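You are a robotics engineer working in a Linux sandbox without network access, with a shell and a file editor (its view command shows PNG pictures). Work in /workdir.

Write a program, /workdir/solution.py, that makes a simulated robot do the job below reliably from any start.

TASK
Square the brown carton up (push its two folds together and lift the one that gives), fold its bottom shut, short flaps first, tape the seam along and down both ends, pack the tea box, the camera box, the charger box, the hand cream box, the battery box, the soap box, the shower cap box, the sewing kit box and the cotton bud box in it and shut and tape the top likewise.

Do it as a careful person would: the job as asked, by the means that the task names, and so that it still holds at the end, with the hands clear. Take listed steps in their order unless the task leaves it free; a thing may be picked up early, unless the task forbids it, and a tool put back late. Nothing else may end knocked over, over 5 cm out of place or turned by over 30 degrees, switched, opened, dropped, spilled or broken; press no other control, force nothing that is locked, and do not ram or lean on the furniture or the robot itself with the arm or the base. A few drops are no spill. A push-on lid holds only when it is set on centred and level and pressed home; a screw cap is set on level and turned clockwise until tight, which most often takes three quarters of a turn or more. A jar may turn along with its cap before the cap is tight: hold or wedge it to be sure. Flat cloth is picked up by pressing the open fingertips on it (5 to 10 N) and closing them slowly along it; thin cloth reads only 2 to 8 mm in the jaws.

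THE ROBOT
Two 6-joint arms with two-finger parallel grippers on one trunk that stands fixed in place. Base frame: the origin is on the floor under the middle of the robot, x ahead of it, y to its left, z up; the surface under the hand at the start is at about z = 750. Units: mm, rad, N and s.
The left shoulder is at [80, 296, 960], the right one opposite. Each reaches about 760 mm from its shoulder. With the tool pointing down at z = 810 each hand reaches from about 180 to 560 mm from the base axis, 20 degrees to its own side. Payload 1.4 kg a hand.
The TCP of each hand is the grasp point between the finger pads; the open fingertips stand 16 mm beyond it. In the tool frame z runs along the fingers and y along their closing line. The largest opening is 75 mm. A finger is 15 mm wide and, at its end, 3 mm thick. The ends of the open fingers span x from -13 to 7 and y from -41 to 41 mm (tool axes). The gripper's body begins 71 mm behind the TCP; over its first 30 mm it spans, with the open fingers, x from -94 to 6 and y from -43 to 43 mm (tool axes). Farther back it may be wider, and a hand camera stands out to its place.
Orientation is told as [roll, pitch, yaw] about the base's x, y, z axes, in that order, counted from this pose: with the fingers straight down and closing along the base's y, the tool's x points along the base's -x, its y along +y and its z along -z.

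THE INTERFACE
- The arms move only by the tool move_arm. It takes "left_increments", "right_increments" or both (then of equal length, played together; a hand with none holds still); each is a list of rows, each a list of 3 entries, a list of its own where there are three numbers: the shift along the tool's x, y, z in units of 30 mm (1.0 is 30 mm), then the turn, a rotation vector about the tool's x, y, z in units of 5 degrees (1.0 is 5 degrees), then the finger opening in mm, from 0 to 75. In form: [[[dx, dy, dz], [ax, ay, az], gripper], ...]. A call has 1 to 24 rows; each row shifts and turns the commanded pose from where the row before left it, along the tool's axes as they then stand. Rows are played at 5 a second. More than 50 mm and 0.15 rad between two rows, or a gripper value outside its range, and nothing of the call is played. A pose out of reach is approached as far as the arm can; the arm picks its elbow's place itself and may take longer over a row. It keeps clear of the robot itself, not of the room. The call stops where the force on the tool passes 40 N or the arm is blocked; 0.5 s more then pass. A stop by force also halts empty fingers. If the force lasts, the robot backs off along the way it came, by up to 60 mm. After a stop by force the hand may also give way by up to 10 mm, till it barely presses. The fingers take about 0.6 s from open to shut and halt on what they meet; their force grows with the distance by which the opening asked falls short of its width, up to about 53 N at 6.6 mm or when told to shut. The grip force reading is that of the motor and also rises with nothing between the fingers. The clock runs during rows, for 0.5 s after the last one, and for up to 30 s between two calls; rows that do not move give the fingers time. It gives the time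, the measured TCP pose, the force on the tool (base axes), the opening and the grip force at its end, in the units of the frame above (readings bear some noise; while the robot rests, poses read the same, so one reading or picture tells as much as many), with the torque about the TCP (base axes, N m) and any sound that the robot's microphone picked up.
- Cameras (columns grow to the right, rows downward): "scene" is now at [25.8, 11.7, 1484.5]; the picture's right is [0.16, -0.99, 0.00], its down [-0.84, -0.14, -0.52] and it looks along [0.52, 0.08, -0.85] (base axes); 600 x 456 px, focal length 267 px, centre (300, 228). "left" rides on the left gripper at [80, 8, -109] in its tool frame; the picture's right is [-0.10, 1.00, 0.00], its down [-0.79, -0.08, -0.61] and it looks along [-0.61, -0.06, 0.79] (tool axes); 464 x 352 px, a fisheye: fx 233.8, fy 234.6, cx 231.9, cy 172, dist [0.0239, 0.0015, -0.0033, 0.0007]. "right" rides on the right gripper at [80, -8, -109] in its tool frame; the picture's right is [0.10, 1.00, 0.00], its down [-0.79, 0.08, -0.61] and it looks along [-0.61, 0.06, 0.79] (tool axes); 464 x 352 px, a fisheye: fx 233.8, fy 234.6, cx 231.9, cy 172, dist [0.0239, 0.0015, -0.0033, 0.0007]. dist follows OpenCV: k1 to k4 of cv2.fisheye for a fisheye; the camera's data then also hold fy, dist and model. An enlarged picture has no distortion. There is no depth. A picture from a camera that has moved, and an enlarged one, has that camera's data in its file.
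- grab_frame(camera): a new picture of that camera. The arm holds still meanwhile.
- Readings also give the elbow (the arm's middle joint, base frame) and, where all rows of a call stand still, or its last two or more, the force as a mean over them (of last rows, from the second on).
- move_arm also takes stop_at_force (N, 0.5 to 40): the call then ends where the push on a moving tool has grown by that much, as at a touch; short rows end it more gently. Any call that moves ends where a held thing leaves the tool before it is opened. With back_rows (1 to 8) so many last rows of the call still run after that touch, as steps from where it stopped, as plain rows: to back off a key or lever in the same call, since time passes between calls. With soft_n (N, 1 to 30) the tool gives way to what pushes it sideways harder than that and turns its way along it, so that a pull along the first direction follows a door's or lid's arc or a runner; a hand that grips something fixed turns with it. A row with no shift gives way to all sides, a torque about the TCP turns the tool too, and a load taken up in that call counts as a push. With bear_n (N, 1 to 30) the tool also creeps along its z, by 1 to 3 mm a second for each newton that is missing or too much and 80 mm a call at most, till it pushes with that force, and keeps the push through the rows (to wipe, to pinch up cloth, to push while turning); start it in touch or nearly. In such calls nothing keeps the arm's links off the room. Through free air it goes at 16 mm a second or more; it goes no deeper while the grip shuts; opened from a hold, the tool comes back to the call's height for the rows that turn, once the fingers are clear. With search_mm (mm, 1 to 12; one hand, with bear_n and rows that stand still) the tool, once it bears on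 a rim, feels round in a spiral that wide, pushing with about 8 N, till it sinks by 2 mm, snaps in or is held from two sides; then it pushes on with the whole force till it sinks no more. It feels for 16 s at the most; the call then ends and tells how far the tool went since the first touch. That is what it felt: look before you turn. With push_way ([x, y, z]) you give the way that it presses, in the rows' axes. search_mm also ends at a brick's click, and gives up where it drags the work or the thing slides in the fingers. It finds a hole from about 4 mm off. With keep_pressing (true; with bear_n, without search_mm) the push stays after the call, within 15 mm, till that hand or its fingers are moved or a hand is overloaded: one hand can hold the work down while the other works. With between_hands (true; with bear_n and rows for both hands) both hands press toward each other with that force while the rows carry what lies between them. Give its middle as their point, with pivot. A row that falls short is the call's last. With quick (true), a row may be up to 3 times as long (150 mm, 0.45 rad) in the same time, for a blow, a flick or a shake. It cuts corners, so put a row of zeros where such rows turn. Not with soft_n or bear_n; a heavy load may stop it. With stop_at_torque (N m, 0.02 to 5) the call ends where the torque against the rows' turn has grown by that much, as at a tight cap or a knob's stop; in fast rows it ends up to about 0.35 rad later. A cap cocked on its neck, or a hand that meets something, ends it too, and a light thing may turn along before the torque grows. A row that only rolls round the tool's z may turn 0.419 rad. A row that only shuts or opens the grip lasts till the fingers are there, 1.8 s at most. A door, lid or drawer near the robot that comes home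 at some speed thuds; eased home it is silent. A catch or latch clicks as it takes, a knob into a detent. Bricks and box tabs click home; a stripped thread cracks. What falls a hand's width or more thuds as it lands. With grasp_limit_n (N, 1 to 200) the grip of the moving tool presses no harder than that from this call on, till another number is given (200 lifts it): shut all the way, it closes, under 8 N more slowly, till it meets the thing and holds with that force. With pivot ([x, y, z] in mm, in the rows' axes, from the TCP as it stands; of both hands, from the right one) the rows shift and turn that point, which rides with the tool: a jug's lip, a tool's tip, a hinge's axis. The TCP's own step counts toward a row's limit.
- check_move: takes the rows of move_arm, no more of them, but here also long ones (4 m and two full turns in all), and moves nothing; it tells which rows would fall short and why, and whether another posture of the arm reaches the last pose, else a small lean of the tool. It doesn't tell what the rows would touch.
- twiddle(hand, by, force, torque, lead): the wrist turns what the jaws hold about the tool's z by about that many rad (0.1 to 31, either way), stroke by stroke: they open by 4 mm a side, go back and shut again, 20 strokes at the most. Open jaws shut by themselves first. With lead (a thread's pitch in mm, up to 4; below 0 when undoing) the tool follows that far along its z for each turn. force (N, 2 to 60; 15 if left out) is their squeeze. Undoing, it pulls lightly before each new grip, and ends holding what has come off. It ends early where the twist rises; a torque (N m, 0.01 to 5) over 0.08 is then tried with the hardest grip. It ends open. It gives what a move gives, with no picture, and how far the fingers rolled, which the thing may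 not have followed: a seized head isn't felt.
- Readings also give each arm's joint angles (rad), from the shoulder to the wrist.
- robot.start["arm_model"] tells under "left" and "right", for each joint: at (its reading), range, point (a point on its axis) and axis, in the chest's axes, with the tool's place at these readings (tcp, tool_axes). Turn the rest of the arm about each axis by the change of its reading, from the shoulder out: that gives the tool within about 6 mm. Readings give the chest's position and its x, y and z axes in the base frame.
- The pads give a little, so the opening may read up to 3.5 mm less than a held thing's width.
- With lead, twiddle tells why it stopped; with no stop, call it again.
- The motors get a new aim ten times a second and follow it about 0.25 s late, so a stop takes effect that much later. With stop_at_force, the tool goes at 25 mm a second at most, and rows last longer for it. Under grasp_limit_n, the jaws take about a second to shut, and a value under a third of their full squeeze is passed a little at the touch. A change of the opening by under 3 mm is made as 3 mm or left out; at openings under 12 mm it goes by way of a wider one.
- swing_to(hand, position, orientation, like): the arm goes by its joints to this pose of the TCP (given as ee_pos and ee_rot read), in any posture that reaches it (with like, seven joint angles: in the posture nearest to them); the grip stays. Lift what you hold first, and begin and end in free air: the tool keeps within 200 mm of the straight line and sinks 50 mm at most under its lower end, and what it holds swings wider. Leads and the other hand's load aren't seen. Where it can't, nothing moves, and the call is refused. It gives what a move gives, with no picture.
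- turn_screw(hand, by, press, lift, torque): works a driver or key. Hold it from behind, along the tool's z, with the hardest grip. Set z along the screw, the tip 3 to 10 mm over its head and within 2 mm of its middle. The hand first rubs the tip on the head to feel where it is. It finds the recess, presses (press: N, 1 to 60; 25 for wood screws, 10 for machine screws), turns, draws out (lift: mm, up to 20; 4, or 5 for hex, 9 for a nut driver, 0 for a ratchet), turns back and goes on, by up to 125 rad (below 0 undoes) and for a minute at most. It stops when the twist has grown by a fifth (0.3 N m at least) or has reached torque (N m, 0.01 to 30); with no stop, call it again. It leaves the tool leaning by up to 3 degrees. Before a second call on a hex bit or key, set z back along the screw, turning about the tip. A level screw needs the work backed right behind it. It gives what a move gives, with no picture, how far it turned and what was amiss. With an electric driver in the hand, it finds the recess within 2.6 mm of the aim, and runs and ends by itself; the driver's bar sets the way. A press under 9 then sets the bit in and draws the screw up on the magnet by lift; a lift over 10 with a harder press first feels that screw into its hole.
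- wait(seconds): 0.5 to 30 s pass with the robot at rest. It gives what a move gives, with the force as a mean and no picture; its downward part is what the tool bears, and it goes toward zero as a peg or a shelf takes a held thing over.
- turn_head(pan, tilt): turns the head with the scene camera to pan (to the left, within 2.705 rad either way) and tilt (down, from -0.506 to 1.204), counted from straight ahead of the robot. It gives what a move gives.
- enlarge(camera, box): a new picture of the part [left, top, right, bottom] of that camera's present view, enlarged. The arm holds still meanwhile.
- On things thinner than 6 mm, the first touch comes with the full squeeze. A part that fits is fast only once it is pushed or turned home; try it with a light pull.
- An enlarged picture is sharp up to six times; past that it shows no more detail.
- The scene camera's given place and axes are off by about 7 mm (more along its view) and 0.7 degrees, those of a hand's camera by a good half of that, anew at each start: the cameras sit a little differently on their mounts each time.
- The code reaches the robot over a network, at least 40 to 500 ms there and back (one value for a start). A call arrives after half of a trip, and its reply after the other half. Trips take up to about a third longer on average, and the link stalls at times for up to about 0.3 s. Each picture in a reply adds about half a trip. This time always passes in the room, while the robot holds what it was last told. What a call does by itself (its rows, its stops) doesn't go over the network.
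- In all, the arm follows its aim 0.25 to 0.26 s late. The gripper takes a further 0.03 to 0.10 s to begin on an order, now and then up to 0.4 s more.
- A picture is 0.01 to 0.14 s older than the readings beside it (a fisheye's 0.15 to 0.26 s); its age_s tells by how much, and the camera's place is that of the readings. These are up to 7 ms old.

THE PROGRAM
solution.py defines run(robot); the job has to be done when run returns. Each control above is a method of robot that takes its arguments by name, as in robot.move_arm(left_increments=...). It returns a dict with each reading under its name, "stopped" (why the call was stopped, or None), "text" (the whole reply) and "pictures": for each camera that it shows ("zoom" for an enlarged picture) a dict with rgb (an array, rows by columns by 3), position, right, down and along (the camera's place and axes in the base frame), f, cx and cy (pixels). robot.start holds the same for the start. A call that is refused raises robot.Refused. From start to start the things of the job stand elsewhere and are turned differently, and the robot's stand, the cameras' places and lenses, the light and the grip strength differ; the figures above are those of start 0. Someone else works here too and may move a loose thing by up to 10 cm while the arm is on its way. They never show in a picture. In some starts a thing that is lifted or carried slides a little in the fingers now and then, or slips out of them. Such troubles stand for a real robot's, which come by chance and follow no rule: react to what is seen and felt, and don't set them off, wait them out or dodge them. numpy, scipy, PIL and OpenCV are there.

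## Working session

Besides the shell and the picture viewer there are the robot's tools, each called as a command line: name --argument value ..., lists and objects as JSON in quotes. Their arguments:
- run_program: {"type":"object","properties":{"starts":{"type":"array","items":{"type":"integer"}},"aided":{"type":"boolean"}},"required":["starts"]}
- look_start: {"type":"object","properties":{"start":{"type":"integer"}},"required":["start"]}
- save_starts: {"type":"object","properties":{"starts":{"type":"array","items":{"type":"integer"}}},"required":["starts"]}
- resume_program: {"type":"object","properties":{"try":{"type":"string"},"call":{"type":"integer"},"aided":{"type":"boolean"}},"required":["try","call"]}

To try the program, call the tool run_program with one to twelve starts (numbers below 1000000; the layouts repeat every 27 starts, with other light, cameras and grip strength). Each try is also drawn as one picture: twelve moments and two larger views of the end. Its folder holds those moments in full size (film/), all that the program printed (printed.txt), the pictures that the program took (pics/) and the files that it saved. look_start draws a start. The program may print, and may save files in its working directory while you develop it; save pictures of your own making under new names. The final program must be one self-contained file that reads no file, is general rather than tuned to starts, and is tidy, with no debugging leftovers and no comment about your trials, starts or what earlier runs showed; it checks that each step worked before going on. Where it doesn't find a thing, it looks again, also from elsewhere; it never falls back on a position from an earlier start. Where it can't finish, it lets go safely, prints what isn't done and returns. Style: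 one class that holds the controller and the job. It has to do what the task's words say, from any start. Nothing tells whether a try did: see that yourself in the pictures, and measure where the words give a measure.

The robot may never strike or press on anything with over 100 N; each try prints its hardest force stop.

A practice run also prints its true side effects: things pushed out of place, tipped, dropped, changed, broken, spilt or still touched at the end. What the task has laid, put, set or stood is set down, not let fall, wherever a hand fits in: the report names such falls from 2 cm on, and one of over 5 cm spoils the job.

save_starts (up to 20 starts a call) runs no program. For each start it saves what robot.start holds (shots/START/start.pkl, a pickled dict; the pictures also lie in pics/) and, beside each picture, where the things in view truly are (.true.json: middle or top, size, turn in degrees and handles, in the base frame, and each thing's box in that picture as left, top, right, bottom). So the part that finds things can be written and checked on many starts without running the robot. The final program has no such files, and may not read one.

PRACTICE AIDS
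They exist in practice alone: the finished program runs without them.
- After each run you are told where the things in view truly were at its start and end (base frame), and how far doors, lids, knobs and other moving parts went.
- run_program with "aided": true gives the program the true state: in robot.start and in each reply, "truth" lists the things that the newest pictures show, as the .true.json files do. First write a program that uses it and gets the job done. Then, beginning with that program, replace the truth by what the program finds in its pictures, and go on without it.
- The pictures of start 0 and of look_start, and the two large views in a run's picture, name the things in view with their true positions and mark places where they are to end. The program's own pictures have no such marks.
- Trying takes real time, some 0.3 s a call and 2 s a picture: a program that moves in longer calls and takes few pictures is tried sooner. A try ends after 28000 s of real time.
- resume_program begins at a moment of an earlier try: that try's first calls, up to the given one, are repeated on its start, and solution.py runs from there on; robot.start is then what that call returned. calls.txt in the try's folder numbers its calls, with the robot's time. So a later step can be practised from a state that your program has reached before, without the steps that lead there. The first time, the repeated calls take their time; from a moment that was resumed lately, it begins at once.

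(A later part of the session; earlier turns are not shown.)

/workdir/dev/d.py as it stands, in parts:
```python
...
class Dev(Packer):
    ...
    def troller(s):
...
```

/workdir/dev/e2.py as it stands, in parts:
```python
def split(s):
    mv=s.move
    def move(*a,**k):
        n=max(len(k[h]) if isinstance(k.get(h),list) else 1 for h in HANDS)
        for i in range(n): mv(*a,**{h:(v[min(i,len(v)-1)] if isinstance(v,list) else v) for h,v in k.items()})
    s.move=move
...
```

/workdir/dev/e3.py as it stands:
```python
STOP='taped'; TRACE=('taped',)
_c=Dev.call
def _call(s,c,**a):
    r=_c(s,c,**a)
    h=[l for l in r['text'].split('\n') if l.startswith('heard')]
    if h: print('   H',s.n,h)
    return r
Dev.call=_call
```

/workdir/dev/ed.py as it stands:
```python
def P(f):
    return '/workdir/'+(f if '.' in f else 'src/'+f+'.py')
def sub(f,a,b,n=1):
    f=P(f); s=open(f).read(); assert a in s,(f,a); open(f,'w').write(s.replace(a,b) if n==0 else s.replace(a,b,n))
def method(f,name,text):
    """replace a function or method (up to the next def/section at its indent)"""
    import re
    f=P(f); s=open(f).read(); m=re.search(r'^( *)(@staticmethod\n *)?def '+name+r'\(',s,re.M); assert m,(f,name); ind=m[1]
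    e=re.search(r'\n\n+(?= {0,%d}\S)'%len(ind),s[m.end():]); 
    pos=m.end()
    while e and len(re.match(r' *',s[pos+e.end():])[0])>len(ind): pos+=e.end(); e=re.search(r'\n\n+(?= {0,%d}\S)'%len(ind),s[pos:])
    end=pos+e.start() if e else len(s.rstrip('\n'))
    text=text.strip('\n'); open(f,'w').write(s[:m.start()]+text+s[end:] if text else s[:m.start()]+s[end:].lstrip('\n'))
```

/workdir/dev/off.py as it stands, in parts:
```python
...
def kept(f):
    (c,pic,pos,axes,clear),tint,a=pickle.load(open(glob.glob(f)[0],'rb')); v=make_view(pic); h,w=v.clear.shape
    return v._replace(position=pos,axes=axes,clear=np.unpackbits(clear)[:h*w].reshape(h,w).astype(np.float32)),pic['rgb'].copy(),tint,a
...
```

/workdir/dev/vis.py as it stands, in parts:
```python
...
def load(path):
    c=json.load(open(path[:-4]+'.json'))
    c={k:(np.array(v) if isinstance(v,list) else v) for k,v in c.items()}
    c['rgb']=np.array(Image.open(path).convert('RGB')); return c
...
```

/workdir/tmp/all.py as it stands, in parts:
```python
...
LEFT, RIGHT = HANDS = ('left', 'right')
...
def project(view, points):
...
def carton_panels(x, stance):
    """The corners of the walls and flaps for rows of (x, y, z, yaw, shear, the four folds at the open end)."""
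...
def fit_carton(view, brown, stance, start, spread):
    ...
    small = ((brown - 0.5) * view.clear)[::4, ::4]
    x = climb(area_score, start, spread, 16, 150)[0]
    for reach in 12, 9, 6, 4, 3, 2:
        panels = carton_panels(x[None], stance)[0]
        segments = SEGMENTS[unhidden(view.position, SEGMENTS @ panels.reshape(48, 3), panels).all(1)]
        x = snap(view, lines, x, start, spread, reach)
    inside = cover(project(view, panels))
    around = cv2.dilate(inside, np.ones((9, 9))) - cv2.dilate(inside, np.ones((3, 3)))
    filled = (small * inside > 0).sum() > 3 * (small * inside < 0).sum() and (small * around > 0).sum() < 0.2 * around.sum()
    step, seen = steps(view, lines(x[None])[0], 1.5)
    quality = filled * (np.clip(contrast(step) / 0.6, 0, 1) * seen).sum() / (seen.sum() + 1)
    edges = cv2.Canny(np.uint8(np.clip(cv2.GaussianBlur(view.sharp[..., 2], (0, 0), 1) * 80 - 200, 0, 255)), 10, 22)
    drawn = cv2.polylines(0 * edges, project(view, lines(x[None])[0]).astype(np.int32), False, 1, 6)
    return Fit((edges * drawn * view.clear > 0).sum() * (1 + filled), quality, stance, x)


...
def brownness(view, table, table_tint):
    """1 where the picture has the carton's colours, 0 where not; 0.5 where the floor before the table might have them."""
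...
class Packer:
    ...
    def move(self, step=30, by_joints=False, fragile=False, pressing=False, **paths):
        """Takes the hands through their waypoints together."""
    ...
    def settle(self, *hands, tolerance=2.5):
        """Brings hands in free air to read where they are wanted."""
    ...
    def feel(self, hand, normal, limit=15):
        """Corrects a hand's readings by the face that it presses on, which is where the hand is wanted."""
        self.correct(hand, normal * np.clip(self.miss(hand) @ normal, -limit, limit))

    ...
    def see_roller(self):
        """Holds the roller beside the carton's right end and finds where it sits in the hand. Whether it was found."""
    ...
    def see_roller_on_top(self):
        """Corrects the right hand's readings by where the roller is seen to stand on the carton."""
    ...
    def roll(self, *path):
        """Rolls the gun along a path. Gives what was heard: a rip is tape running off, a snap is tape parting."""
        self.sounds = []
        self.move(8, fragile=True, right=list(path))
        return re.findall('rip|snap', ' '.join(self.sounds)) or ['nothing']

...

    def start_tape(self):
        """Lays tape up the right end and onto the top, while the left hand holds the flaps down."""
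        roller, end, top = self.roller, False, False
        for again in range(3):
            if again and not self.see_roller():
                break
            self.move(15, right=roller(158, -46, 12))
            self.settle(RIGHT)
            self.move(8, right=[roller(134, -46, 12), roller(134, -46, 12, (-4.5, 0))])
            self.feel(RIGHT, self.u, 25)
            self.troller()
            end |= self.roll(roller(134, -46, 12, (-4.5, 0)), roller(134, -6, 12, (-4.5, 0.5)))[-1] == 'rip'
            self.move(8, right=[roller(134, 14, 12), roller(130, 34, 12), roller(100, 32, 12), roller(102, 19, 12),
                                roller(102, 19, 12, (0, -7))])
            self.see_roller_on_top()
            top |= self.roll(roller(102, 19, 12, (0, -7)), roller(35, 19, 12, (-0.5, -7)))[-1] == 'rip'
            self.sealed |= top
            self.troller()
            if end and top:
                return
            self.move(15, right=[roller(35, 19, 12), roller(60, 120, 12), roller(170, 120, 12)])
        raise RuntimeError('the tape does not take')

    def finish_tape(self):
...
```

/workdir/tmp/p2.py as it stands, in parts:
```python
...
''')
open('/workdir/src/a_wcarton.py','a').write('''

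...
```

View /workdir/tmp/a.png

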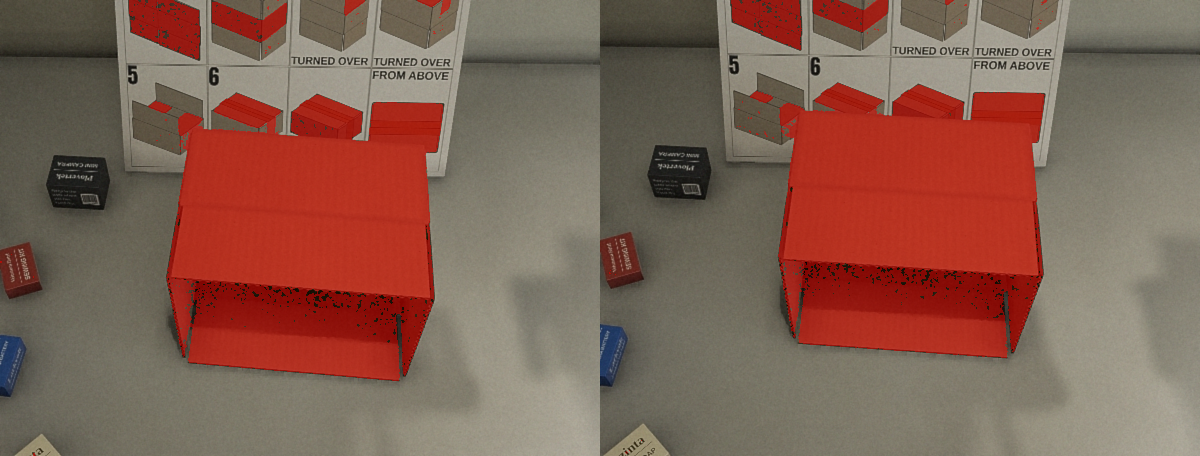

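resume_program --try "168_start2097" --call 311

```text
start 2097: the program ran to its end; ended at 746 s after 50 calls; force stops 0; side effects: none; picture: runs/169_start2097/film.png
truly, at the start (base frame, mm): tea box middle [591.0, 178.0, 773.0], turned -53.0 degrees; brown carton inside top [395.0, -125.0, 838.0], turned -83.0 degrees; camera box middle [490.0, 66.0, 772.0], turned -126.0 degrees; charger box middle [603.0, 279.0, 767.0], turned -104.0 degrees; hand cream box middle [393.0, 282.0, 768.0], turned -67.0 degrees; battery box middle [748.0, 44.0, 764.0], turned -121.0 degrees; soap box middle [389.0, 100.0, 762.0], turned -180.0 degrees; shower cap box middle [646.0, -296.0, 762.0], turned 79.0 degrees; sewing kit box middle [626.0, -37.0, 760.0], turned 120.0 degrees; cotton bud box middle [711.0, -141.0, 761.0], turned 52.0 degrees; brown carton back bottom flap middle [368.0, -300.0, 762.0], turned to 0.0 degrees (shut 90.0, open 0.0); brown carton front bottom flap middle [346.0, -131.0, 752.0], turned to 0.0 degrees (shut 90.0, open 0.0); brown carton left bottom flap middle [345.0, -96.0, 759.0], turned to 0.0 degrees (shut 90.0, open 0.0); brown carton back wall middle [461.0, -287.0, 762.0], turned to 178.0 degrees (shut 90.0, open 0.0); brown carton left wall middle [434.0, -84.0, 759.0], turned to 2.0 degrees (shut 90.0, open 0.0); brown carton back top flap middle [554.0, -275.0, 762.0], turned to 0.0 degrees (shut 90.0, open 0.0)
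truly, at the end (base frame, mm): brown carton middle [354.0, -192.0, 886.0], turned -60.0 degrees; tea box middle [591.0, 178.0, 773.0], turned -53.0 degrees; brown carton inside top [430.0, -149.0, 931.0], turned -60.0 degrees; camera box middle [570.0, 381.0, 772.0], turned -171.0 degrees; charger box middle [603.0, 279.0, 767.0], turned -104.0 degrees; hand cream box middle [393.0, 282.0, 768.0], turned -67.0 degrees; battery box middle [681.0, 361.0, 764.0], turned -68.0 degrees; soap box middle [477.0, 366.0, 762.0], turned -171.0 degrees; shower cap box middle [396.0, 369.0, 762.0], turned -152.0 degrees; sewing kit box middle [492.0, 270.0, 760.0], turned 178.0 degrees; cotton bud box middle [681.0, 223.0, 761.0], turned -5.0 degrees; brown carton front bottom flap middle [392.0, -171.0, 937.0], turned to 90.2 degrees (shut 90.0, open 0.0); brown carton right bottom flap middle [471.0, -219.0, 933.0], turned to 90.0 degrees (shut 90.0, open 0.0); brown carton right wall middle [492.0, -256.0, 886.0], turned to 88.4 degrees (shut 90.0, open 0.0); brown carton back bottom flap middle [470.0, -131.0, 937.0], turned to 90.3 degrees (shut 90.0, open 0.0); brown carton left bottom flap middle [391.0, -83.0, 933.0], turned to 90.0 degrees (shut 90.0, open 0.0)
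truly, parts that move: brown carton back bottom flap turns from 90 (shut) to 0 (open) degrees: 0 at the start, 0 to 90.3 on the way, 90.3 at the end; brown carton front bottom flap turns from 90 (shut) to 0 (open) degrees: 0 at the start, -1.5 to 90.3 on the way, 90.2 at the end; brown carton left bottom flap turns from 90 (shut) to 0 (open) degrees: 0 at the start, -1.9 to 102.4 on the way, 90 at the end; brown carton back wall turns from 90 (shut) to 0 (open) degrees: 178 at the start, 60.4 to 178 on the way, 91.6 at the end; brown carton left wall turns from 90 (shut) to 0 (open) degrees: 2 at the start, 2 to 119.6 on the way, 88.4 at the end; brown carton back top flap turns from 90 (shut) to 0 (open) degrees: 0 at the start, -0.7 to 1.1 on the way, -0.6 at the end; brown carton left top flap turns from 90 (shut) to 0 (open) degrees: 0 at the start, 0 to 0 on the way, 0 at the end; brown carton front top flap turns from 90 (shut) to 0 (open) degrees: 0 at the start, 0 to 1.3 on the way, 0.8 at the end
.py", line 24, in <lambda>
  File "dev/e1.py", line 23, in <lambda>
  File "dev/e1.py", line 11, in g
SystemError: stop
```

```bash
cd /workdir && sed -n 1,32p runs/169_start2097/log.txt | cut -c1-150; cat > tmp/t1.py <<'E'
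import sys; sys.path.insert(0,'/workdir/dev')
from off import *
R=[]
for r in sorted(glob.glob('runs/168_*')+glob.glob('runs/162_*')):
    ck=glob.glob(r+'/ck_*')
    if not ck: continue
    d=pickle.load(open(ck[0],'rb'))
    for f in sorted(glob.glob(r+'/v_*carton.pkl')):
        v,im,tt,a=kept(f); b=brownness(v,d['table'],tt); small=((b-.5)*v.clear)[::4,::4]
        mask=np.zeros(small.shape,np.uint8)
        for panel in np.clip(project(v,carton_panels(a[2][None],a[0])[0])*4,-9000,9000).astype(np.int32): cv2.fillConvexPoly(mask,panel,1,shift=4)
        around = cv2.dilate(mask, np.ones((9, 9))) - cv2.dilate(mask, np.ones((3, 3)))
        R.append(((small*around>0).sum()/around.sum(),(small*mask<0).sum()/((small*mask>0).sum()+1),f[5:],a[0]))
print(len(R))
for r in sorted(R)[::-1][:14]: print('%.3f %.3f'%r[:2],*r[2:])
for r in sorted(R,key=lambda r:-r[1])[:8]: print('%.3f %.3f'%r[:2],*r[2:])
E
python3 tmp/t1.py
```

```text
313 see_gun R 408,-279,-19 e1,1,1 F-6,-1,-2 o75
314 gun [ 342. -655.] 20 m=0.55 None
316 grasp_gun R 395,-325,-65 e-2,0,-5 F5,1,1 o60
317 grasp_gun R 397,-326,-120 e0,-1,0 F0,0,2 o60
318 grasp_gun R 394,-326,-171 e-4,-1,-1 F-5,-1,2 o22
320 take_gun R 319,36,52 e0,-1,2 F-6,-3,-8 o22
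322 take_gun R 242,1,75 e2,1,5 F6,3,1 o22
323 see_rolle R 165,2,38 e0,2,3 F4,3,-1 o22
324 settle R 165,-1,34 e0,-1,-1 F-2,-3,-7 o22
325 roller [ 2.2  5.6 15.5] m=0.95 seen [159.9  14.   29.9]
326 start_tap R 160,-1,-44 e2,-1,2 F-2,-1,-2 o22
327 settle R 158,-1,-49 e0,-1,-3 F1,1,-2 o22
328 settle R 158,-1,-49 e0,-1,-3 F0,1,-3 o22
329 settle R 158,-1,-49 e0,-1,-3 F0,1,-4 o22
   H 330 ['heard: rip']
330 start_tap R 134,3,-40 e0,3,6 F9,4,-3 o22 rip
   H 331 ['heard: rip']
331 lays ['rip'] rip l tip=[-82.  -9.   7.] err=[-7. -9. -0.] op=53.0 r tip=[130.   1.  -2.] err=[-4.  1.  4.] op=21.8 
   H 332 ['heard: rip']
332 start_tap R 95,-5,14 e-7,-5,-5 F-1,-3,-1 o22 rip
333 roller [ 1.9  7.8 14.5] m=1.00 seen [92.4 -6.2 19. ]
   H 334 ['heard: rip']
334 lays ['rip'] rip l tip=[-77.  -8.   7.] err=[-2. -7.  0.] op=52.8 r tip=[35. -4. 20.] err=[ 0. -4.  1.] op=21.8 
335 finish_ta L -201,27,70 e-1,-3,0 F4,0,2 o53
336 finish_ta L -107,88,67 e1,0,1 F4,6,2 o0
337 finish_ta L -77,63,26 e3,-1,1 F1,2,2 o0
   H 338 ['heard: rip']
338 finish_ta L -79,63,7 e1,-1,-3 F1,3,17 o0 rip
   H 339 ['heard: rip']
339 lays ['rip'] rip l tip=[-79.  62.   7.] err=[ 1. -2. -3.] op=0.0 r tip=[-26.  -4.  19.] err=[-1. -4.  0.] op=21.8 
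340 roller [ 4.   2.1 15.5] m=1.00 seen [-22.7  -3.8  19. ]
   H 341 ['heard: rip, rip, rip']
838
0.211 0.051 168_start2096/v_0324_carton.pkl (True, True)
0.211 0.168 168_start2091/v_0662_carton.pkl (False, True)
0.200 0.165 168_start2091/v_0654_carton.pkl (False, True)
0.197 0.063 168_start2096/v_0306_carton.pkl (False, True)
0.196 0.181 168_start2091/v_0663_carton.pkl (False, True)
0.194 0.052 168_start2096/v_0305_carton.pkl (False, True)
0.187 0.055 168_start2096/v_0325_carton.pkl (True, True)
0.156 0.197 168_start2046/v_0575_carton.pkl (False, True)
0.156 0.195 162_start1047/v_0588_carton.pkl (False, True)
0.153 0.051 168_start2046/v_0598_carton.pkl (False, True)
0.153 0.174 168_start2046/v_0584_carton.pkl (False, True)
0.149 0.189 162_start1047/v_0595_carton.pkl (False, True)
0.147 0.068 162_start1047/v_0606_carton.pkl (False, True)
0.142 0.081 168_start2096/v_0307_carton.pkl (False, True)
0.000 0.355 168_start2083/v_0240_carton.pkl (True, False)
0.000 0.344 168_start2083/v_0193_carton.pkl (True, False)
0.004 0.330 168_start2083/v_0011_carton.pkl (True, False)
0.003 0.326 168_start2083/v_0010_carton.pkl (True, False)
0.000 0.325 168_start2083/v_0031_carton.pkl (True, False)
0.000 0.317 162_start1090/v_0475_carton.pkl (False, False)
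0.119 0.315 162_start1090/v_0431_carton.pkl (False, False)
0.000 0.230 162_start1090/v_0495_carton.pkl (False, False)
```

```bash
cd /workdir && cp solution.py tmp/loader.py && cat > solution.py <<'E'
def run(robot):
    print([l for l in robot.start['text'].split('\n') if not l.startswith(('left_','chest'))])
    robot.enlarge(camera='scene', box=[300,150,460,272])
    robot.grab_frame(camera='right')
    raise SystemError('stop')
E
```

```text
(no output)
```

resume_program --try "168_start2097" --call 329

```text
start 2097: the program crashed; ended at 675 s after 2 calls; force stops 0; side effects: post carton back bottom is still touched; post carton front bottom is still touched; post gun is still touched; picture: runs/170_start2097/film.png
truly, at the start (base frame, mm): tea box middle [591.0, 178.0, 773.0], turned -53.0 degrees; brown carton inside top [395.0, -125.0, 838.0], turned -83.0 degrees; camera box middle [490.0, 66.0, 772.0], turned -126.0 degrees; charger box middle [603.0, 279.0, 767.0], turned -104.0 degrees; hand cream box middle [393.0, 282.0, 768.0], turned -67.0 degrees; battery box middle [748.0, 44.0, 764.0], turned -121.0 degrees; soap box middle [389.0, 100.0, 762.0], turned -180.0 degrees; shower cap box middle [646.0, -296.0, 762.0], turned 79.0 degrees; sewing kit box middle [626.0, -37.0, 760.0], turned 120.0 degrees; cotton bud box middle [711.0, -141.0, 761.0], turned 52.0 degrees; brown carton back bottom flap middle [368.0, -300.0, 762.0], turned to 0.0 degrees (shut 90.0, open 0.0); brown carton front bottom flap middle [346.0, -131.0, 752.0], turned to 0.0 degrees (shut 90.0, open 0.0); brown carton left bottom flap middle [345.0, -96.0, 759.0], turned to 0.0 degrees (shut 90.0, open 0.0); brown carton back wall middle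 [461.0, -287.0, 762.0], turned to 178.0 degrees (shut 90.0, open 0.0); brown carton left wall middle [434.0, -84.0, 759.0], turned to 2.0 degrees (shut 90.0, open 0.0); brown carton back top flap middle [554.0, -275.0, 762.0], turned to 0.0 degrees (shut 90.0, open 0.0)
truly, at the end (base frame, mm): brown carton middle [356.0, -191.0, 886.0], turned -60.0 degrees; tea box middle [591.0, 178.0, 773.0], turned -53.0 degrees; brown carton inside top [431.0, -148.0, 931.0], turned -60.0 degrees; camera box middle [570.0, 381.0, 772.0], turned -171.0 degrees; charger box middle [603.0, 279.0, 767.0], turned -104.0 degrees; hand cream box middle [393.0, 282.0, 768.0], turned -67.0 degrees; battery box middle [681.0, 361.0, 764.0], turned -68.0 degrees; soap box middle [477.0, 366.0, 762.0], turned -171.0 degrees; shower cap box middle [396.0, 369.0, 762.0], turned -152.0 degrees; sewing kit box middle [492.0, 270.0, 760.0], turned 178.0 degrees; cotton bud box middle [681.0, 223.0, 761.0], turned -5.0 degrees; brown carton left bottom flap middle [392.0, -82.0, 933.0], turned to 90.0 degrees (shut 90.0, open 0.0); blue tape gun middle [491.0, -254.0, 1099.0], turned -71.0 degrees; brown carton left wall middle [372.0, -44.0, 886.0], turned to 88.4 degrees (shut 90.0, open 0.0); brown carton front bottom flap middle [393.0, -170.0, 937.0], turned to 90.3 degrees (shut 90.0, open 0.0); brown carton back bottom flap middle [471.0, -131.0, 937.0], turned to 90.3 degrees (shut 90.0, open 0.0)
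truly, parts that move: brown carton back bottom flap turns from 90 (shut) to 0 (open) degrees: 0 at the start, 0 to 90.3 on the way, 90.3 at the end; brown carton front bottom flap turns from 90 (shut) to 0 (open) degrees: 0 at the start, 0 to 90.3 on the way, 90.3 at the end; brown carton left bottom flap turns from 90 (shut) to 0 (open) degrees: 0 at the start, 0 to 90 on the way, 90 at the end; brown carton back wall turns from 90 (shut) to 0 (open) degrees: 178 at the start, 91.6 to 178 on the way, 91.6 at the end; brown carton left wall turns from 90 (shut) to 0 (open) degrees: 2 at the start, 2 to 88.4 on the way, 88.4 at the end; brown carton back top flap turns from 90 (shut) to 0 (open) degrees: 0 at the start, 0 to 0 on the way, 0 at the end; brown carton left top flap turns from 90 (shut) to 0 (open) degrees: 0 at the start, 0 to 0 on the way, 0 at the end; brown carton right bottom flap turns from 90 (shut) to 0 (open) degrees: 90 at the start, 90 to 90 on the way, 90 at the end
['t: 673.5', 'right_ee_pos: [470.6, -235.6, 1158.8]', 'right_ee_rot: [-1.415, -1.298, 1.955]', 'right_wrist_force: [0.0, 0.9, 3.4]', 'right_wrist_torque: [0.05, 0.1, -0.02]', 'right_opening: 21.8', 'right_gripper_force: 51.4', 'right_joint angles: [-0.035, -0.319, 0.0, 2.126, -0.187, 1.002, -0.297]', 'right_elbow: [-2.8, -297.9, 1211.0]', "right joints allow a turn about the tool's z of: [2.269, -1.745]", 'head pan, tilt: [0.0, 1.002]', 'heard: snap, rip']
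Traceback (most recent call last):
  File "solution.py", line 5, in run
    raise SystemError('stop')
SystemError: stop
```

```bash
cd /workdir && cp tmp/loader.py solution.py; grep "lays" runs/1[4-6]*/log.txt | grep -v "lays \[\('rip'\(, \)\?\)*\]" | cut -c6-190; grep -c "" /dev/null; grep "lays" runs/1[4-6]*/log.txt | wc -l
```

```text
151_start1013/log.txt:668 lays ['snap', 'rip'] snap, rip l tip=[-76.  -9.  16.] err=[-1. -9.  9.] op=52.7 r tip=[134.   1.  -6.] err=[-0.  1.  0.] op=21.8 
151_start1013/log.txt:683 lays ['rip', 'snap', 'rip'] rip, snap, rip l tip=[-82.  64.  13.] err=[-2.  0.  3.] op=0.0 r tip=[-138.   -1.  -48.] err=[-1. -1.  2.] op=21.8 
151_start1015/log.txt:689 lays ['snap', 'rip'] snap, rip l tip=[-74.  -8.   7.] err=[ 0. -7. -0.] op=50.2 r tip=[134.   2.  -3.] err=[-0.  2.  3.] op=21.8 
151_start1015/log.txt:704 lays ['rip', 'snap', 'rip'] rip, snap, rip l tip=[-79.  65.   6.] err=[ 1.  1. -4.] op=0.0 r tip=[-136.    0.  -51.] err=[ 1.  0. -1.] op=21.8 
151_start1020/log.txt:667 lays ['snap', 'rip'] snap, rip l tip=[-75. -10.   8.] err=[  0. -10.   1.] op=53.0 r tip=[134.   1.  -5.] err=[-0.  1.  1.] op=21.8 
151_start1020/log.txt:682 lays ['nothing'] l tip=[-80.  63.   3.] err=[ 0. -1. -7.] op=0.0 r tip=[-138.   -4.  -51.] err=[-1. -4. -1.] op=21.8 
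151_start1020/log.txt:685 lays ['nothing'] l tip=[-79.  63.   3.] err=[ 1. -1. -7.] op=0.0 r tip=[-137.  -13.  -52.] err=[-0. -4. -2.] op=21.8 
151_start1020/log.txt:688 lays ['nothing'] l tip=[-80.  63.   3.] err=[ 0. -1. -7.] op=0.0 r tip=[-138.    4.  -50.] err=[-1. -5. -0.] op=21.8 
151_start1020/log.txt:753 lays ['snap', 'rip'] snap, rip l tip=[-98.   2.   7.] err=[-18.   1.  -0.] op=51.7 r tip=[135.   0.  -6.] err=[ 1.  0. -0.] op=21.8 
151_start1020/log.txt:768 lays ['rip', 'snap', 'rip'] rip, snap, rip l tip=[-78.  63.   3.] err=[ 2. -1. -7.] op=0.0 r tip=[-137.   -4.  -48.] err=[-0. -4.  2.] op=21.8 
151_start1027/log.txt:719 lays ['rip', 'snap', 'rip'] rip, snap, rip l tip=[-79.  67.  15.] err=[1. 3. 5.] op=0.0 r tip=[-138.    0.  -48.] err=[-1.  0.  2.] op=21.8 
151_start1029/log.txt:689 lays ['rip', 'snap', 'rip'] rip, snap, rip l tip=[-79.  62.  12.] err=[ 1. -2.  2.] op=0.0 r tip=[-138.   -2.  -50.] err=[-1. -2. -0.] op=21.8 
151_start1033/log.txt:615 lays ['snap', 'rip'] snap, rip l tip=[-68. -15.  15.] err=[  6. -16.   8.] op=52.8 r tip=[134.   0.  -5.] err=[-0.  0.  1.] op=21.7 
151_start1033/log.txt:630 lays ['nothing'] l tip=[-76.  60.  18.] err=[ 4. -4.  8.] op=0.0 r tip=[-138.   -1.  -48.] err=[-1. -1.  2.] op=21.7 
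151_start1033/log.txt:633 lays ['nothing'] l tip=[-76.  60.  18.] err=[ 4. -4.  8.] op=0.0 r tip=[-138.   -9.  -48.] err=[-1. -0.  2.] op=21.7 
151_start1033/log.txt:636 lays ['nothing'] l tip=[-76.  60.  18.] err=[ 4. -4.  8.] op=0.0 r tip=[-138.    9.  -49.] err=[-1.  0.  1.] op=21.7 
151_start1033/log.txt:691 lays ['snap', 'rip'] snap, rip l tip=[-93.  -4.  15.] err=[-13.  -4.   8.] op=52.4 r tip=[134.   3.  -5.] err=[-0.  3.  1.] op=21.7 
151_start1033/log.txt:706 lays ['rip', 'snap', 'rip'] rip, snap, rip l tip=[-76.  61.  20.] err=[ 4. -3. 10.] op=0.0 r tip=[-137.   -1.  -50.] err=[-0. -1.  0.] op=21.7 
151_start1034/log.txt:704 lays ['snap', 'rip'] snap, rip l tip=[-74.  -7.   9.] err=[ 1. -7.  2.] op=50.1 r tip=[133.   2.  -7.] err=[-1.  2. -1.] op=21.9 
151_start1034/log.txt:719 lays ['rip', 'snap', 'rip'] rip, snap, rip l tip=[-81.  65.   8.] err=[-1.  1. -2.] op=0.0 r tip=[-137.    2.  -50.] err=[-0.  2. -0.] op=21.9 
151_start1035/log.txt:782 lays ['snap', 'rip'] snap, rip l tip=[-77. -10.  10.] err=[ -3. -10.   3.] op=52.9 r tip=[135.   1.  -3.] err=[1. 1. 3.] op=21.8 
151_start1035/log.txt:797 lays ['rip', 'snap', 'rip'] rip, snap, rip l tip=[-78.  63.   9.] err=[ 2. -1. -1.] op=0.0 r tip=[-137.    0.  -48.] err=[0. 0. 2.] op=21.8 
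151_start1037/log.txt:293 lays ['nothing'] l tip=[-81.  60.   1.] err=[-1. -4. -9.] op=0.0 r tip=[-108.   -1.   18.] err=[ 2. -1. -1.] op=21.8 
151_start1037/log.txt:296 lays ['nothing'] l tip=[-81.  60.   1.] err=[-1. -4. -9.] op=0.0 r tip=[-137.   -0.  -50.] err=[-0. -0.  0.] op=21.8 
151_start1037/log.txt:299 lays ['nothing'] l tip=[-81.  59.   1.] err=[-1. -5. -9.] op=0.0 r tip=[-138.  -10.  -51.] err=[-1. -1. -1.] op=21.8 
151_start1037/log.txt:302 lays ['nothing'] l tip=[-81.  59.   1.] err=[-1. -5. -9.] op=0.0 r tip=[-138.    8.  -51.] err=[-1. -1. -1.] op=21.8 
151_start1037/log.txt:365 lays ['nothing'] l tip=[-82.  62.   1.] err=[-2. -2. -9.] op=0.0 r tip=[-139.    0.  -52.] err=[-2.  0. -2.] op=21.8 
151_start1037/log.txt:368 lays ['nothing'] l tip=[-82.  62.   1.] err=[-2. -2. -9.] op=0.0 r tip=[-138.  -10.  -52.] err=[-1. -1. -2.] op=21.8 
151_start1037/log.txt:371 lays ['nothing'] l tip=[-82.  62.   1.] err=[-2. -2. -9.] op=0.0 r tip=[-138.    8.  -51.] err=[-1. -1. -1.] op=21.8 
151_start1037/log.txt:872 lays ['rip', 'snap', 'rip'] rip, snap, rip l tip=[-81.  61.   2.] err=[-1. -3. -8.] op=0.0 r tip=[-138.    0.  -47.] err=[-1.  0.  3.] op=21.8 
151_start1038/log.txt:714 lays ['snap', 'rip'] snap, rip l tip=[-76.  -5.   9.] err=[-1. -5.  2.] op=53.0 r tip=[134.   2.  -4.] err=[-0.  2.  2.] op=21.8 
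151_start1038/log.txt:729 lays ['rip', 'snap', 'rip'] rip, snap, rip l tip=[-79.  62.   8.] err=[ 1. -2. -2.] op=0.0 r tip=[-138.   -0.  -49.] err=[-1. -0.  1.] op=21.8 
151_start1039/log.txt:809 lays ['nothing'] l tip=[-81.  62.   6.] err=[-1. -2. -4.] op=0.0 r tip=[-113.   -0.   19.] err=[-3. -0.  0.] op=21.8 
154_start1040/log.txt:749 lays ['rip', 'snap', 'rip'] rip, snap, rip l tip=[-78.  63.  14.] err=[ 2. -1.  4.] op=0.0 r tip=[-137.    4.  -52.] err=[-0.  4. -2.] op=21.8 
154_start1041/log.txt:707 lays ['snap', 'rip'] snap, rip l tip=[-70.  -2.  10.] err=[ 4. -4.  3.] op=53.0 r tip=[135.   3.  -6.] err=[ 1.  3. -0.] op=21.8 
154_start1041/log.txt:722 lays ['rip', 'snap', 'rip'] rip, snap, rip l tip=[-77.  67.  11.] err=[3. 3. 1.] op=0.0 r tip=[-138.   -1.  -55.] err=[-1. -1. -5.] op=21.8 
154_start1042/log.txt:683 lays ['snap', 'rip'] snap, rip l tip=[-77.  -9.   7.] err=[-2. -8.  0.] op=53.1 r tip=[134.   3.  -6.] err=[-0.  3. -0.] op=21.8 
154_start1042/log.txt:698 lays ['rip', 'snap', 'rip'] rip, snap, rip l tip=[-81.  65.   6.] err=[-1.  1. -4.] op=0.0 r tip=[-136.   -2.  -49.] err=[ 1. -2.  1.] op=21.8 
154_start1043/log.txt:635 lays ['rip', 'snap', 'rip'] rip, snap, rip l tip=[-81.  62.   7.] err=[-1. -2. -3.] op=0.0 r tip=[-137.   -2.  -48.] err=[-0. -2.  2.] op=21.8 
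154_start1044/log.txt:778 lays ['rip', 'snap', 'rip'] rip, snap, rip l tip=[-81.  65.  10.] err=[-1.  1. -0.] op=0.0 r tip=[-138.   -6.  -49.] err=[-1. -6.  1.] op=22.0 
154_start1045/log.txt:632 lays ['rip', 'snap', 'rip'] rip, snap, rip l tip=[-78.  -8.  10.] err=[-3. -8.  3.] op=52.9 r tip=[135.   1.  -4.] err=[1. 1. 2.] op=21.9 
154_start1045/log.txt:647 lays ['rip', 'snap', 'rip'] rip, snap, rip l tip=[-82.  61.  11.] err=[-2. -3.  1.] op=0.0 r tip=[-137.   -1.  -49.] err=[ 0. -1.  1.] op=21.9 
154_start1046/log.txt:662 lays ['rip', 'snap', 'rip'] rip, snap, rip l tip=[-78.  65.  16.] err=[2. 1. 6.] op=0.0 r tip=[-138.   -4.  -50.] err=[-1. -4. -0.] op=21.8 
154_start1048/log.txt:689 lays ['rip', 'snap', 'rip'] rip, snap, rip l tip=[-83.  64.  15.] err=[-3. -0.  5.] op=0.0 r tip=[-137.   -2.  -51.] err=[-0. -2. -1.] op=21.8 
154_start1049/log.txt:620 lays ['snap', 'rip'] snap, rip l tip=[-81.  -6.   6.] err=[-6. -6. -1.] op=50.3 r tip=[134.   1.  -3.] err=[-0.  1.  3.] op=21.8 
154_start1049/log.txt:635 lays ['rip', 'snap', 'rip'] rip, snap, rip l tip=[-79.  63.   6.] err=[ 1. -1. -4.] op=0.0 r tip=[-137.    1.  -50.] err=[-0.  1.  0.] op=21.8 
154_start1051/log.txt:614 lays ['snap', 'rip'] snap, rip l tip=[-73. -10.  13.] err=[  4. -10.   6.] op=53.0 r tip=[134.   1.  -2.] err=[0. 1. 4.] op=21.8 
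154_start1051/log.txt:629 lays ['rip', 'snap', 'rip'] rip, snap, rip l tip=[-75.  63.  17.] err=[ 5. -1.  7.] op=0.0 r tip=[-137.   -1.  -48.] err=[ 0. -1.  2.] op=21.8 
154_start1053/log.txt:651 lays ['rip', 'snap', 'rip'] rip, snap, rip l tip=[-81.  64.   8.] err=[-1.  0. -2.] op=0.0 r tip=[-138.   -1.  -50.] err=[-1. -1. -0.] op=21.8 
154_start1063/log.txt:768 lays ['rip', 'snap', 'rip'] rip, snap, rip l tip=[-81.  62.  10.] err=[-1. -2.  0.] op=0.0 r tip=[-138.    1.  -50.] err=[-1.  1. -0.] op=21.8 
161_start4/log.txt:730 lays ['rip', 'snap', 'rip'] rip, snap, rip l tip=[-83.  65.   5.] err=[-3.  1. -5.] op=0.0 r tip=[-139.   -1.  -50.] err=[-2. -1. -0.] op=21.8 
162_start1030/log.txt:730 lays ['snap', 'rip'] snap, rip l tip=[-76.  -3.   6.] err=[-1. -3. -1.] op=53.1 r tip=[134.   0.  -5.] err=[-0.  0.  1.] op=21.8 
162_start1030/log.txt:745 lays ['rip', 'snap', 'rip'] rip, snap, rip l tip=[-81.  66.   6.] err=[-1.  2. -4.] op=0.0 r tip=[-138.    0.  -50.] err=[-1.  0.  0.] op=21.8 
162_start1047/log.txt:650 lays ['snap', 'rip'] snap, rip l tip=[-77. -12.   8.] err=[  0. -12.   1.] op=52.8 r tip=[134.  -0.  -6.] err=[ 0. -0. -0.] op=21.6 
162_start1047/log.txt:665 lays ['rip', 'snap', 'rip'] rip, snap, rip l tip=[-79.  62.   4.] err=[ 1. -2. -6.] op=0.0 r tip=[-138.   -3.  -49.] err=[-1. -3.  1.] op=21.6 
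162_start1052/log.txt:782 lays ['snap', 'rip'] snap, rip l tip=[-72. -10.  14.] err=[  3. -11.   7.] op=52.9 r tip=[134.  -2.  -9.] err=[ 0. -2. -3.] op=21.8 
162_start1052/log.txt:797 lays ['rip', 'snap', 'rip'] rip, snap, rip l tip=[-80.  62.  17.] err=[-0. -2.  7.] op=0.0 r tip=[-138.    1.  -53.] err=[-1.  1. -3.] op=21.8 
162_start1055/log.txt:353 lays ['nothing'] l tip=[-84.  -6.   6.] err=[-9. -5. -1.] op=52.7 r tip=[129.  -2.  -9.] err=[-5. -2. -3.] op=21.8 
162_start1055/log.txt:774 lays ['rip', 'snap', 'rip'] rip, snap, rip l tip=[-83.  63.   4.] err=[-3. -1. -6.] op=0.0 r tip=[-137.    2.  -49.] err=[-0.  2.  1.] op=21.8 
162_start1057/log.txt:746 lays ['snap', 'rip'] snap, rip l tip=[-78.  -5.   5.] err=[-3. -5. -2.] op=53.0 r tip=[134.   2.  -5.] err=[-0.  2.  1.] op=21.8 
162_start1057/log.txt:761 lays ['rip', 'snap', 'rip'] rip, snap, rip l tip=[-81.  62.   4.] err=[-1. -2. -6.] op=0.0 r tip=[-138.    0.  -52.] err=[-1.  0. -2.] op=21.8 
162_start1058/log.txt:363 lays ['nothing'] l tip=[-83. -10.   7.] err=[-8. -9. -0.] op=52.8 r tip=[129.  -3.  -8.] err=[-5. -3. -2.] op=21.8 
162_start1058/log.txt:818 lays ['rip', 'snap', 'rip'] rip, snap, rip l tip=[-83.  62.   8.] err=[-3. -2. -2.] op=0.0 r tip=[-138.    1.  -49.] err=[-1.  1.  1.] op=21.8 
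162_start1066/log.txt:395 lays ['nothing'] l tip=[-84.  -9.   7.] err=[ -9. -10.  -0.] op=52.8 r tip=[129.  -1.  -6.] err=[-5. -1.  0.] op=21.8 
162_start1066/log.txt:405 lays ['nothing'] l tip=[-81.  -7.   7.] err=[-6. -8.  0.] op=52.5 r tip=[131.  -1.  -8.] err=[-3. -1. -2.] op=21.8 
162_start1066/log.txt:874 lays ['rip', 'snap', 'rip'] rip, snap, rip l tip=[-81.  62.   5.] err=[-1. -2. -5.] op=0.0 r tip=[-137.   -0.  -49.] err=[ 0. -0.  1.] op=21.8 
168_start1024/log.txt:653 lays ['snap', 'rip'] snap, rip l tip=[-71. -11.  12.] err=[  5. -12.   5.] op=53.1 r tip=[134.   2.  -4.] err=[-0.  2.  2.] op=21.8 
168_start1024/log.txt:668 lays ['rip', 'snap', 'rip'] rip, snap, rip l tip=[-77.  64.  17.] err=[ 3. -0.  7.] op=0.0 r tip=[-136.   -3.  -50.] err=[ 1. -3. -0.] op=21.8 
168_start1071/log.txt:797 lays ['snap', 'rip'] snap, rip l tip=[-74.  -9.   8.] err=[-0. -9.  1.] op=52.6 r tip=[135.   2.  -3.] err=[1. 2. 3.] op=21.8 
168_start1071/log.txt:812 lays ['rip', 'snap', 'rip'] rip, snap, rip l tip=[-80.  62.   8.] err=[ 0. -2. -2.] op=0.0 r tip=[-138.   -4.  -52.] err=[-1. -4. -2.] op=21.8 
168_start2028/log.txt:686 lays ['snap', 'rip'] snap, rip l tip=[-80.  -5.  12.] err=[-5. -7.  5.] op=52.9 r tip=[134.  -0.  -7.] err=[ 0. -0. -1.] op=21.9 
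168_start2028/log.txt:701 lays ['rip', 'snap', 'rip'] rip, snap, rip l tip=[-84.  62.  14.] err=[-4. -2.  4.] op=0.0 r tip=[-138.    1.  -51.] err=[-1.  1. -1.] op=21.9 
168_start2046/log.txt:642 lays ['snap', 'rip'] snap, rip l tip=[-75.  -8.   9.] err=[ 1. -7.  2.] op=53.0 r tip=[134.   3. -10.] err=[ 0.  3. -4.] op=21.8 
168_start2046/log.txt:657 lays ['rip', 'snap', 'rip'] rip, snap, rip l tip=[-80.  63.   5.] err=[ 0. -1. -5.] op=0.0 r tip=[-138.   -0.  -51.] err=[-1. -0. -1.] op=21.8 
168_start2065/log.txt:855 lays ['snap', 'rip'] snap, rip l tip=[-73.  -1.   6.] err=[ 1. -1. -1.] op=53.1 r tip=[134.   2.  -4.] err=[-0.  2.  2.] op=21.8 
168_start2065/log.txt:870 lays ['rip', 'snap', 'rip'] rip, snap, rip l tip=[-80.  68.   3.] err=[-0.  4. -7.] op=0.0 r tip=[-137.    2.  -49.] err=[-0.  2.  1.] op=21.8 
168_start2083/log.txt:753 lays ['rip', 'snap', 'rip'] rip, snap, rip l tip=[-81.  62.   6.] err=[-1. -2. -4.] op=0.0 r tip=[-138.    5.  -51.] err=[-1.  5. -1.] op=21.8 
168_start2091/log.txt:738 lays ['rip', 'snap', 'rip'] rip, snap, rip l tip=[-85.  64.   5.] err=[-5.  0. -5.] op=0.0 r tip=[-138.    2.  -48.] err=[-1.  2.  2.] op=21.8 
168_start2095/log.txt:671 lays ['snap', 'rip'] snap, rip l tip=[-78.  -7.   9.] err=[-3. -7.  2.] op=52.8 r tip=[133.   4.  -5.] err=[-1.  4.  1.] op=21.8 
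168_start2095/log.txt:686 lays ['rip', 'snap', 'rip'] rip, snap, rip l tip=[-85.  66.   5.] err=[-5.  2. -5.] op=0.0 r tip=[-136.   -2.  -49.] err=[ 1. -2.  1.] op=21.8 
168_start2096/log.txt:672 lays ['rip', 'snap', 'rip'] rip, snap, rip l tip=[-82.  66.   5.] err=[-2.  2. -5.] op=0.0 r tip=[-138.    0.  -54.] err=[-1.  0. -4.] op=21.8 
168_start2097/log.txt:842 lays ['rip', 'snap', 'rip'] rip, snap, rip l tip=[-81.  62.   8.] err=[-1. -2. -2.] op=0.0 r tip=[-138.   -5.  -50.] err=[-1. -5. -0.] op=21.8 
0
562
```

```bash
cd /workdir && python3 - <<'E'
import glob,re,numpy as np
B=[];T=[]
for f in glob.glob('runs/1[56]*/log.txt'):
    top=0
    for l in open(f):
        if 'packed' in l and '--ck' in l: top=1
        m=re.search(r'roller .*m=([\d.]+) seen \[\s*(\S+)\s+(\S+)\s+(\S+)',l)
        if m and 70<float(m[2])<130: (T if top else B).append((float(m[2]),float(m[3])))
for x in B,T: print(len(x),np.percentile(x,[0,5,25,50,75,95,100],axis=0).T.round(1))
E
```

```text
52 [[ 90.8  91.9  96.   98.6  99.8 102.3 108.3]
 [ -9.6  -8.4  -3.4  -1.8   0.2   3.6   6.9]]
43 [[ 90.1  91.1  95.8  98.   99.2 101.1 102.9]
 [ -5.7  -5.6  -2.1  -0.6   2.8   5.1   7. ]]
```

```bash
cd /workdir && python3 - <<'E'
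import sys; sys.path.insert(0,'dev')
from ed import *
method('d_job','start_tape','''    def start_tape(self):
        """Lays tape up the right end and on over its edge in one piece, while the left hand holds the flaps down."""
        roller = self.roller
        for again, push in enumerate((-4.5, -5.5, -6, -6.5)):
            if again and not self.see_roller():
                break
            self.move(15, right=roller(158, -46, 12))
            self.settle(RIGHT)
            self.move(8, right=[roller(134, -46, 12), roller(134, -46, 12, (push, 0))])
            self.feel(RIGHT, self.u, 25)
            self.troller()
            end = self.roll(roller(134, -46, 12, (push, 0)), roller(134, -6, 12, (push, 0.5)))
            edge = self.roll(roller(134, 14, 12), roller(130, 34, 12), roller(105, 32, 12), roller(107, 19, 12),
                             roller(107, 19, 12, (0, -7)))
            self.see_roller_on_top()
            top = self.roll(roller(105, 19, 12, (0, -7)), roller(35, 19, 12, (-0.5, -7)))
            self.sealed |= 'rip' in top
            self.troller()
            if end[-1] == top[-1] == 'rip' and 'snap' not in edge + top:
                return
            self.move(15, right=[roller(35, 19, 12), roller(60, 120, 12), roller(170, 120, 12)])
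        raise RuntimeError('the tape does not take')
''')
sub('a_wcarton','> 3 * (small * inside < 0).sum() and (small * around > 0).sum() < 0.2 * around.sum()','> 2.3 * (small * inside < 0).sum() and (small * around > 0).sum() < around.sum() / 4')
E
echo "STOP=None" > dev/e3.py; cat src/*.py > tmp/all.py; dev/mk.sh tmp/all.py dev/d.py dev/e1.py; python3 dry.py 1 | tail -5 | cut -c1-200; cat tmp/v6.py | head -30
```

```text
  near fold_front_flap 1574 right -1 body fflap
tea:l0 cam:l0 cha:l14 cha:l0   lean way_in 2164 left [ -6. -12.   0.]
han:l6 bat:l3 bat:l5 soa:l0 sho:l10 sho:l3   body aim 1999 left [200. 338. 852.]
sew:l3 sew:l6 cot:l14 The carton is packed and taped.
dry ok
exec(open('tmp/v1.py').read().split("if __name__")[0]); np.set_printoptions(precision=1)
rawview=make_view
class R_: start=pickle.load(open('shots/1/start.pkl','rb'))
def setq(s,h,q):
    p,R=forward(h,q); s.reading=dict(s.reading); s.reading[h+'_ee_pos']=p; s.reading[h+'_ee_rot']=Rotation.from_matrix(R@np.diag([-1.,1,-1])).as_euler('xyz')
for f in sorted(glob.glob('runs/093_start*/D.pkl')):
    D,T=pickle.load(open(f,'rb')); V=[rawview(d['pic']) for d in D[1:3]]; s=Packer(R_()); s.head=rawview(D[0]['pic']); t0=time.time()
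    tt=np.median(sample(V[0].sharp,project(V[0],grid(np.arange(360,660,10),np.arange(100,400,10),(750,)))),0)[:2]
    s.boxes={n:max([find_box(v,n,tt,(240,820,-450,560)) for v in V],key=lambda r:r[1])[0] for n in BOXES}
    def put(d):
        o=RIGHT if d['h']==LEFT else LEFT
        setq(s,d['h'],d['q']); setq(s,o,inverse(o,vec(310,340*SIDE[o],1040),tool_axes(.3*X-Z,-X))[0]); s.reading[d['h']+'_opening']=d['want'][2]; return s.view_of(d['h'],d['pic'])
    S={}
    for h in HANDS:
        it=iter([d for d in D if d['kind']=='cal' and d['h']==h]); s.swing=s.vantage=lambda *a,**k:None; s.look=lambda c:put(next(it)); S[h]=s.survey(h)
    s.calibrate(S); print(f[9:15],[len(S[h][0]) for h in HANDS],[S[h][1].any() for h in HANDS],'head err',np.abs([s.boxes[n].centre-T[n+' box']['centre'] for n in BOXES]).max(0)[:2],np.mean([s.boxes[n].centre-T[n+' box']['centre'] for n in BOXES],0)[:2],round(time.time()-t0))
    o=[]
    for d in D:
        if d['kind']=='box':
            v=put(d); n=d['name']; b,sc=fit_box(v,n,s.boxes[n],(5,5,4,4)); o.append(f"{d['h'][0]}{n[:3]} {sc:.1f} {(b.centre-s.boxes[n].centre).round().astype(int)}")
    print('   ',*o)
```

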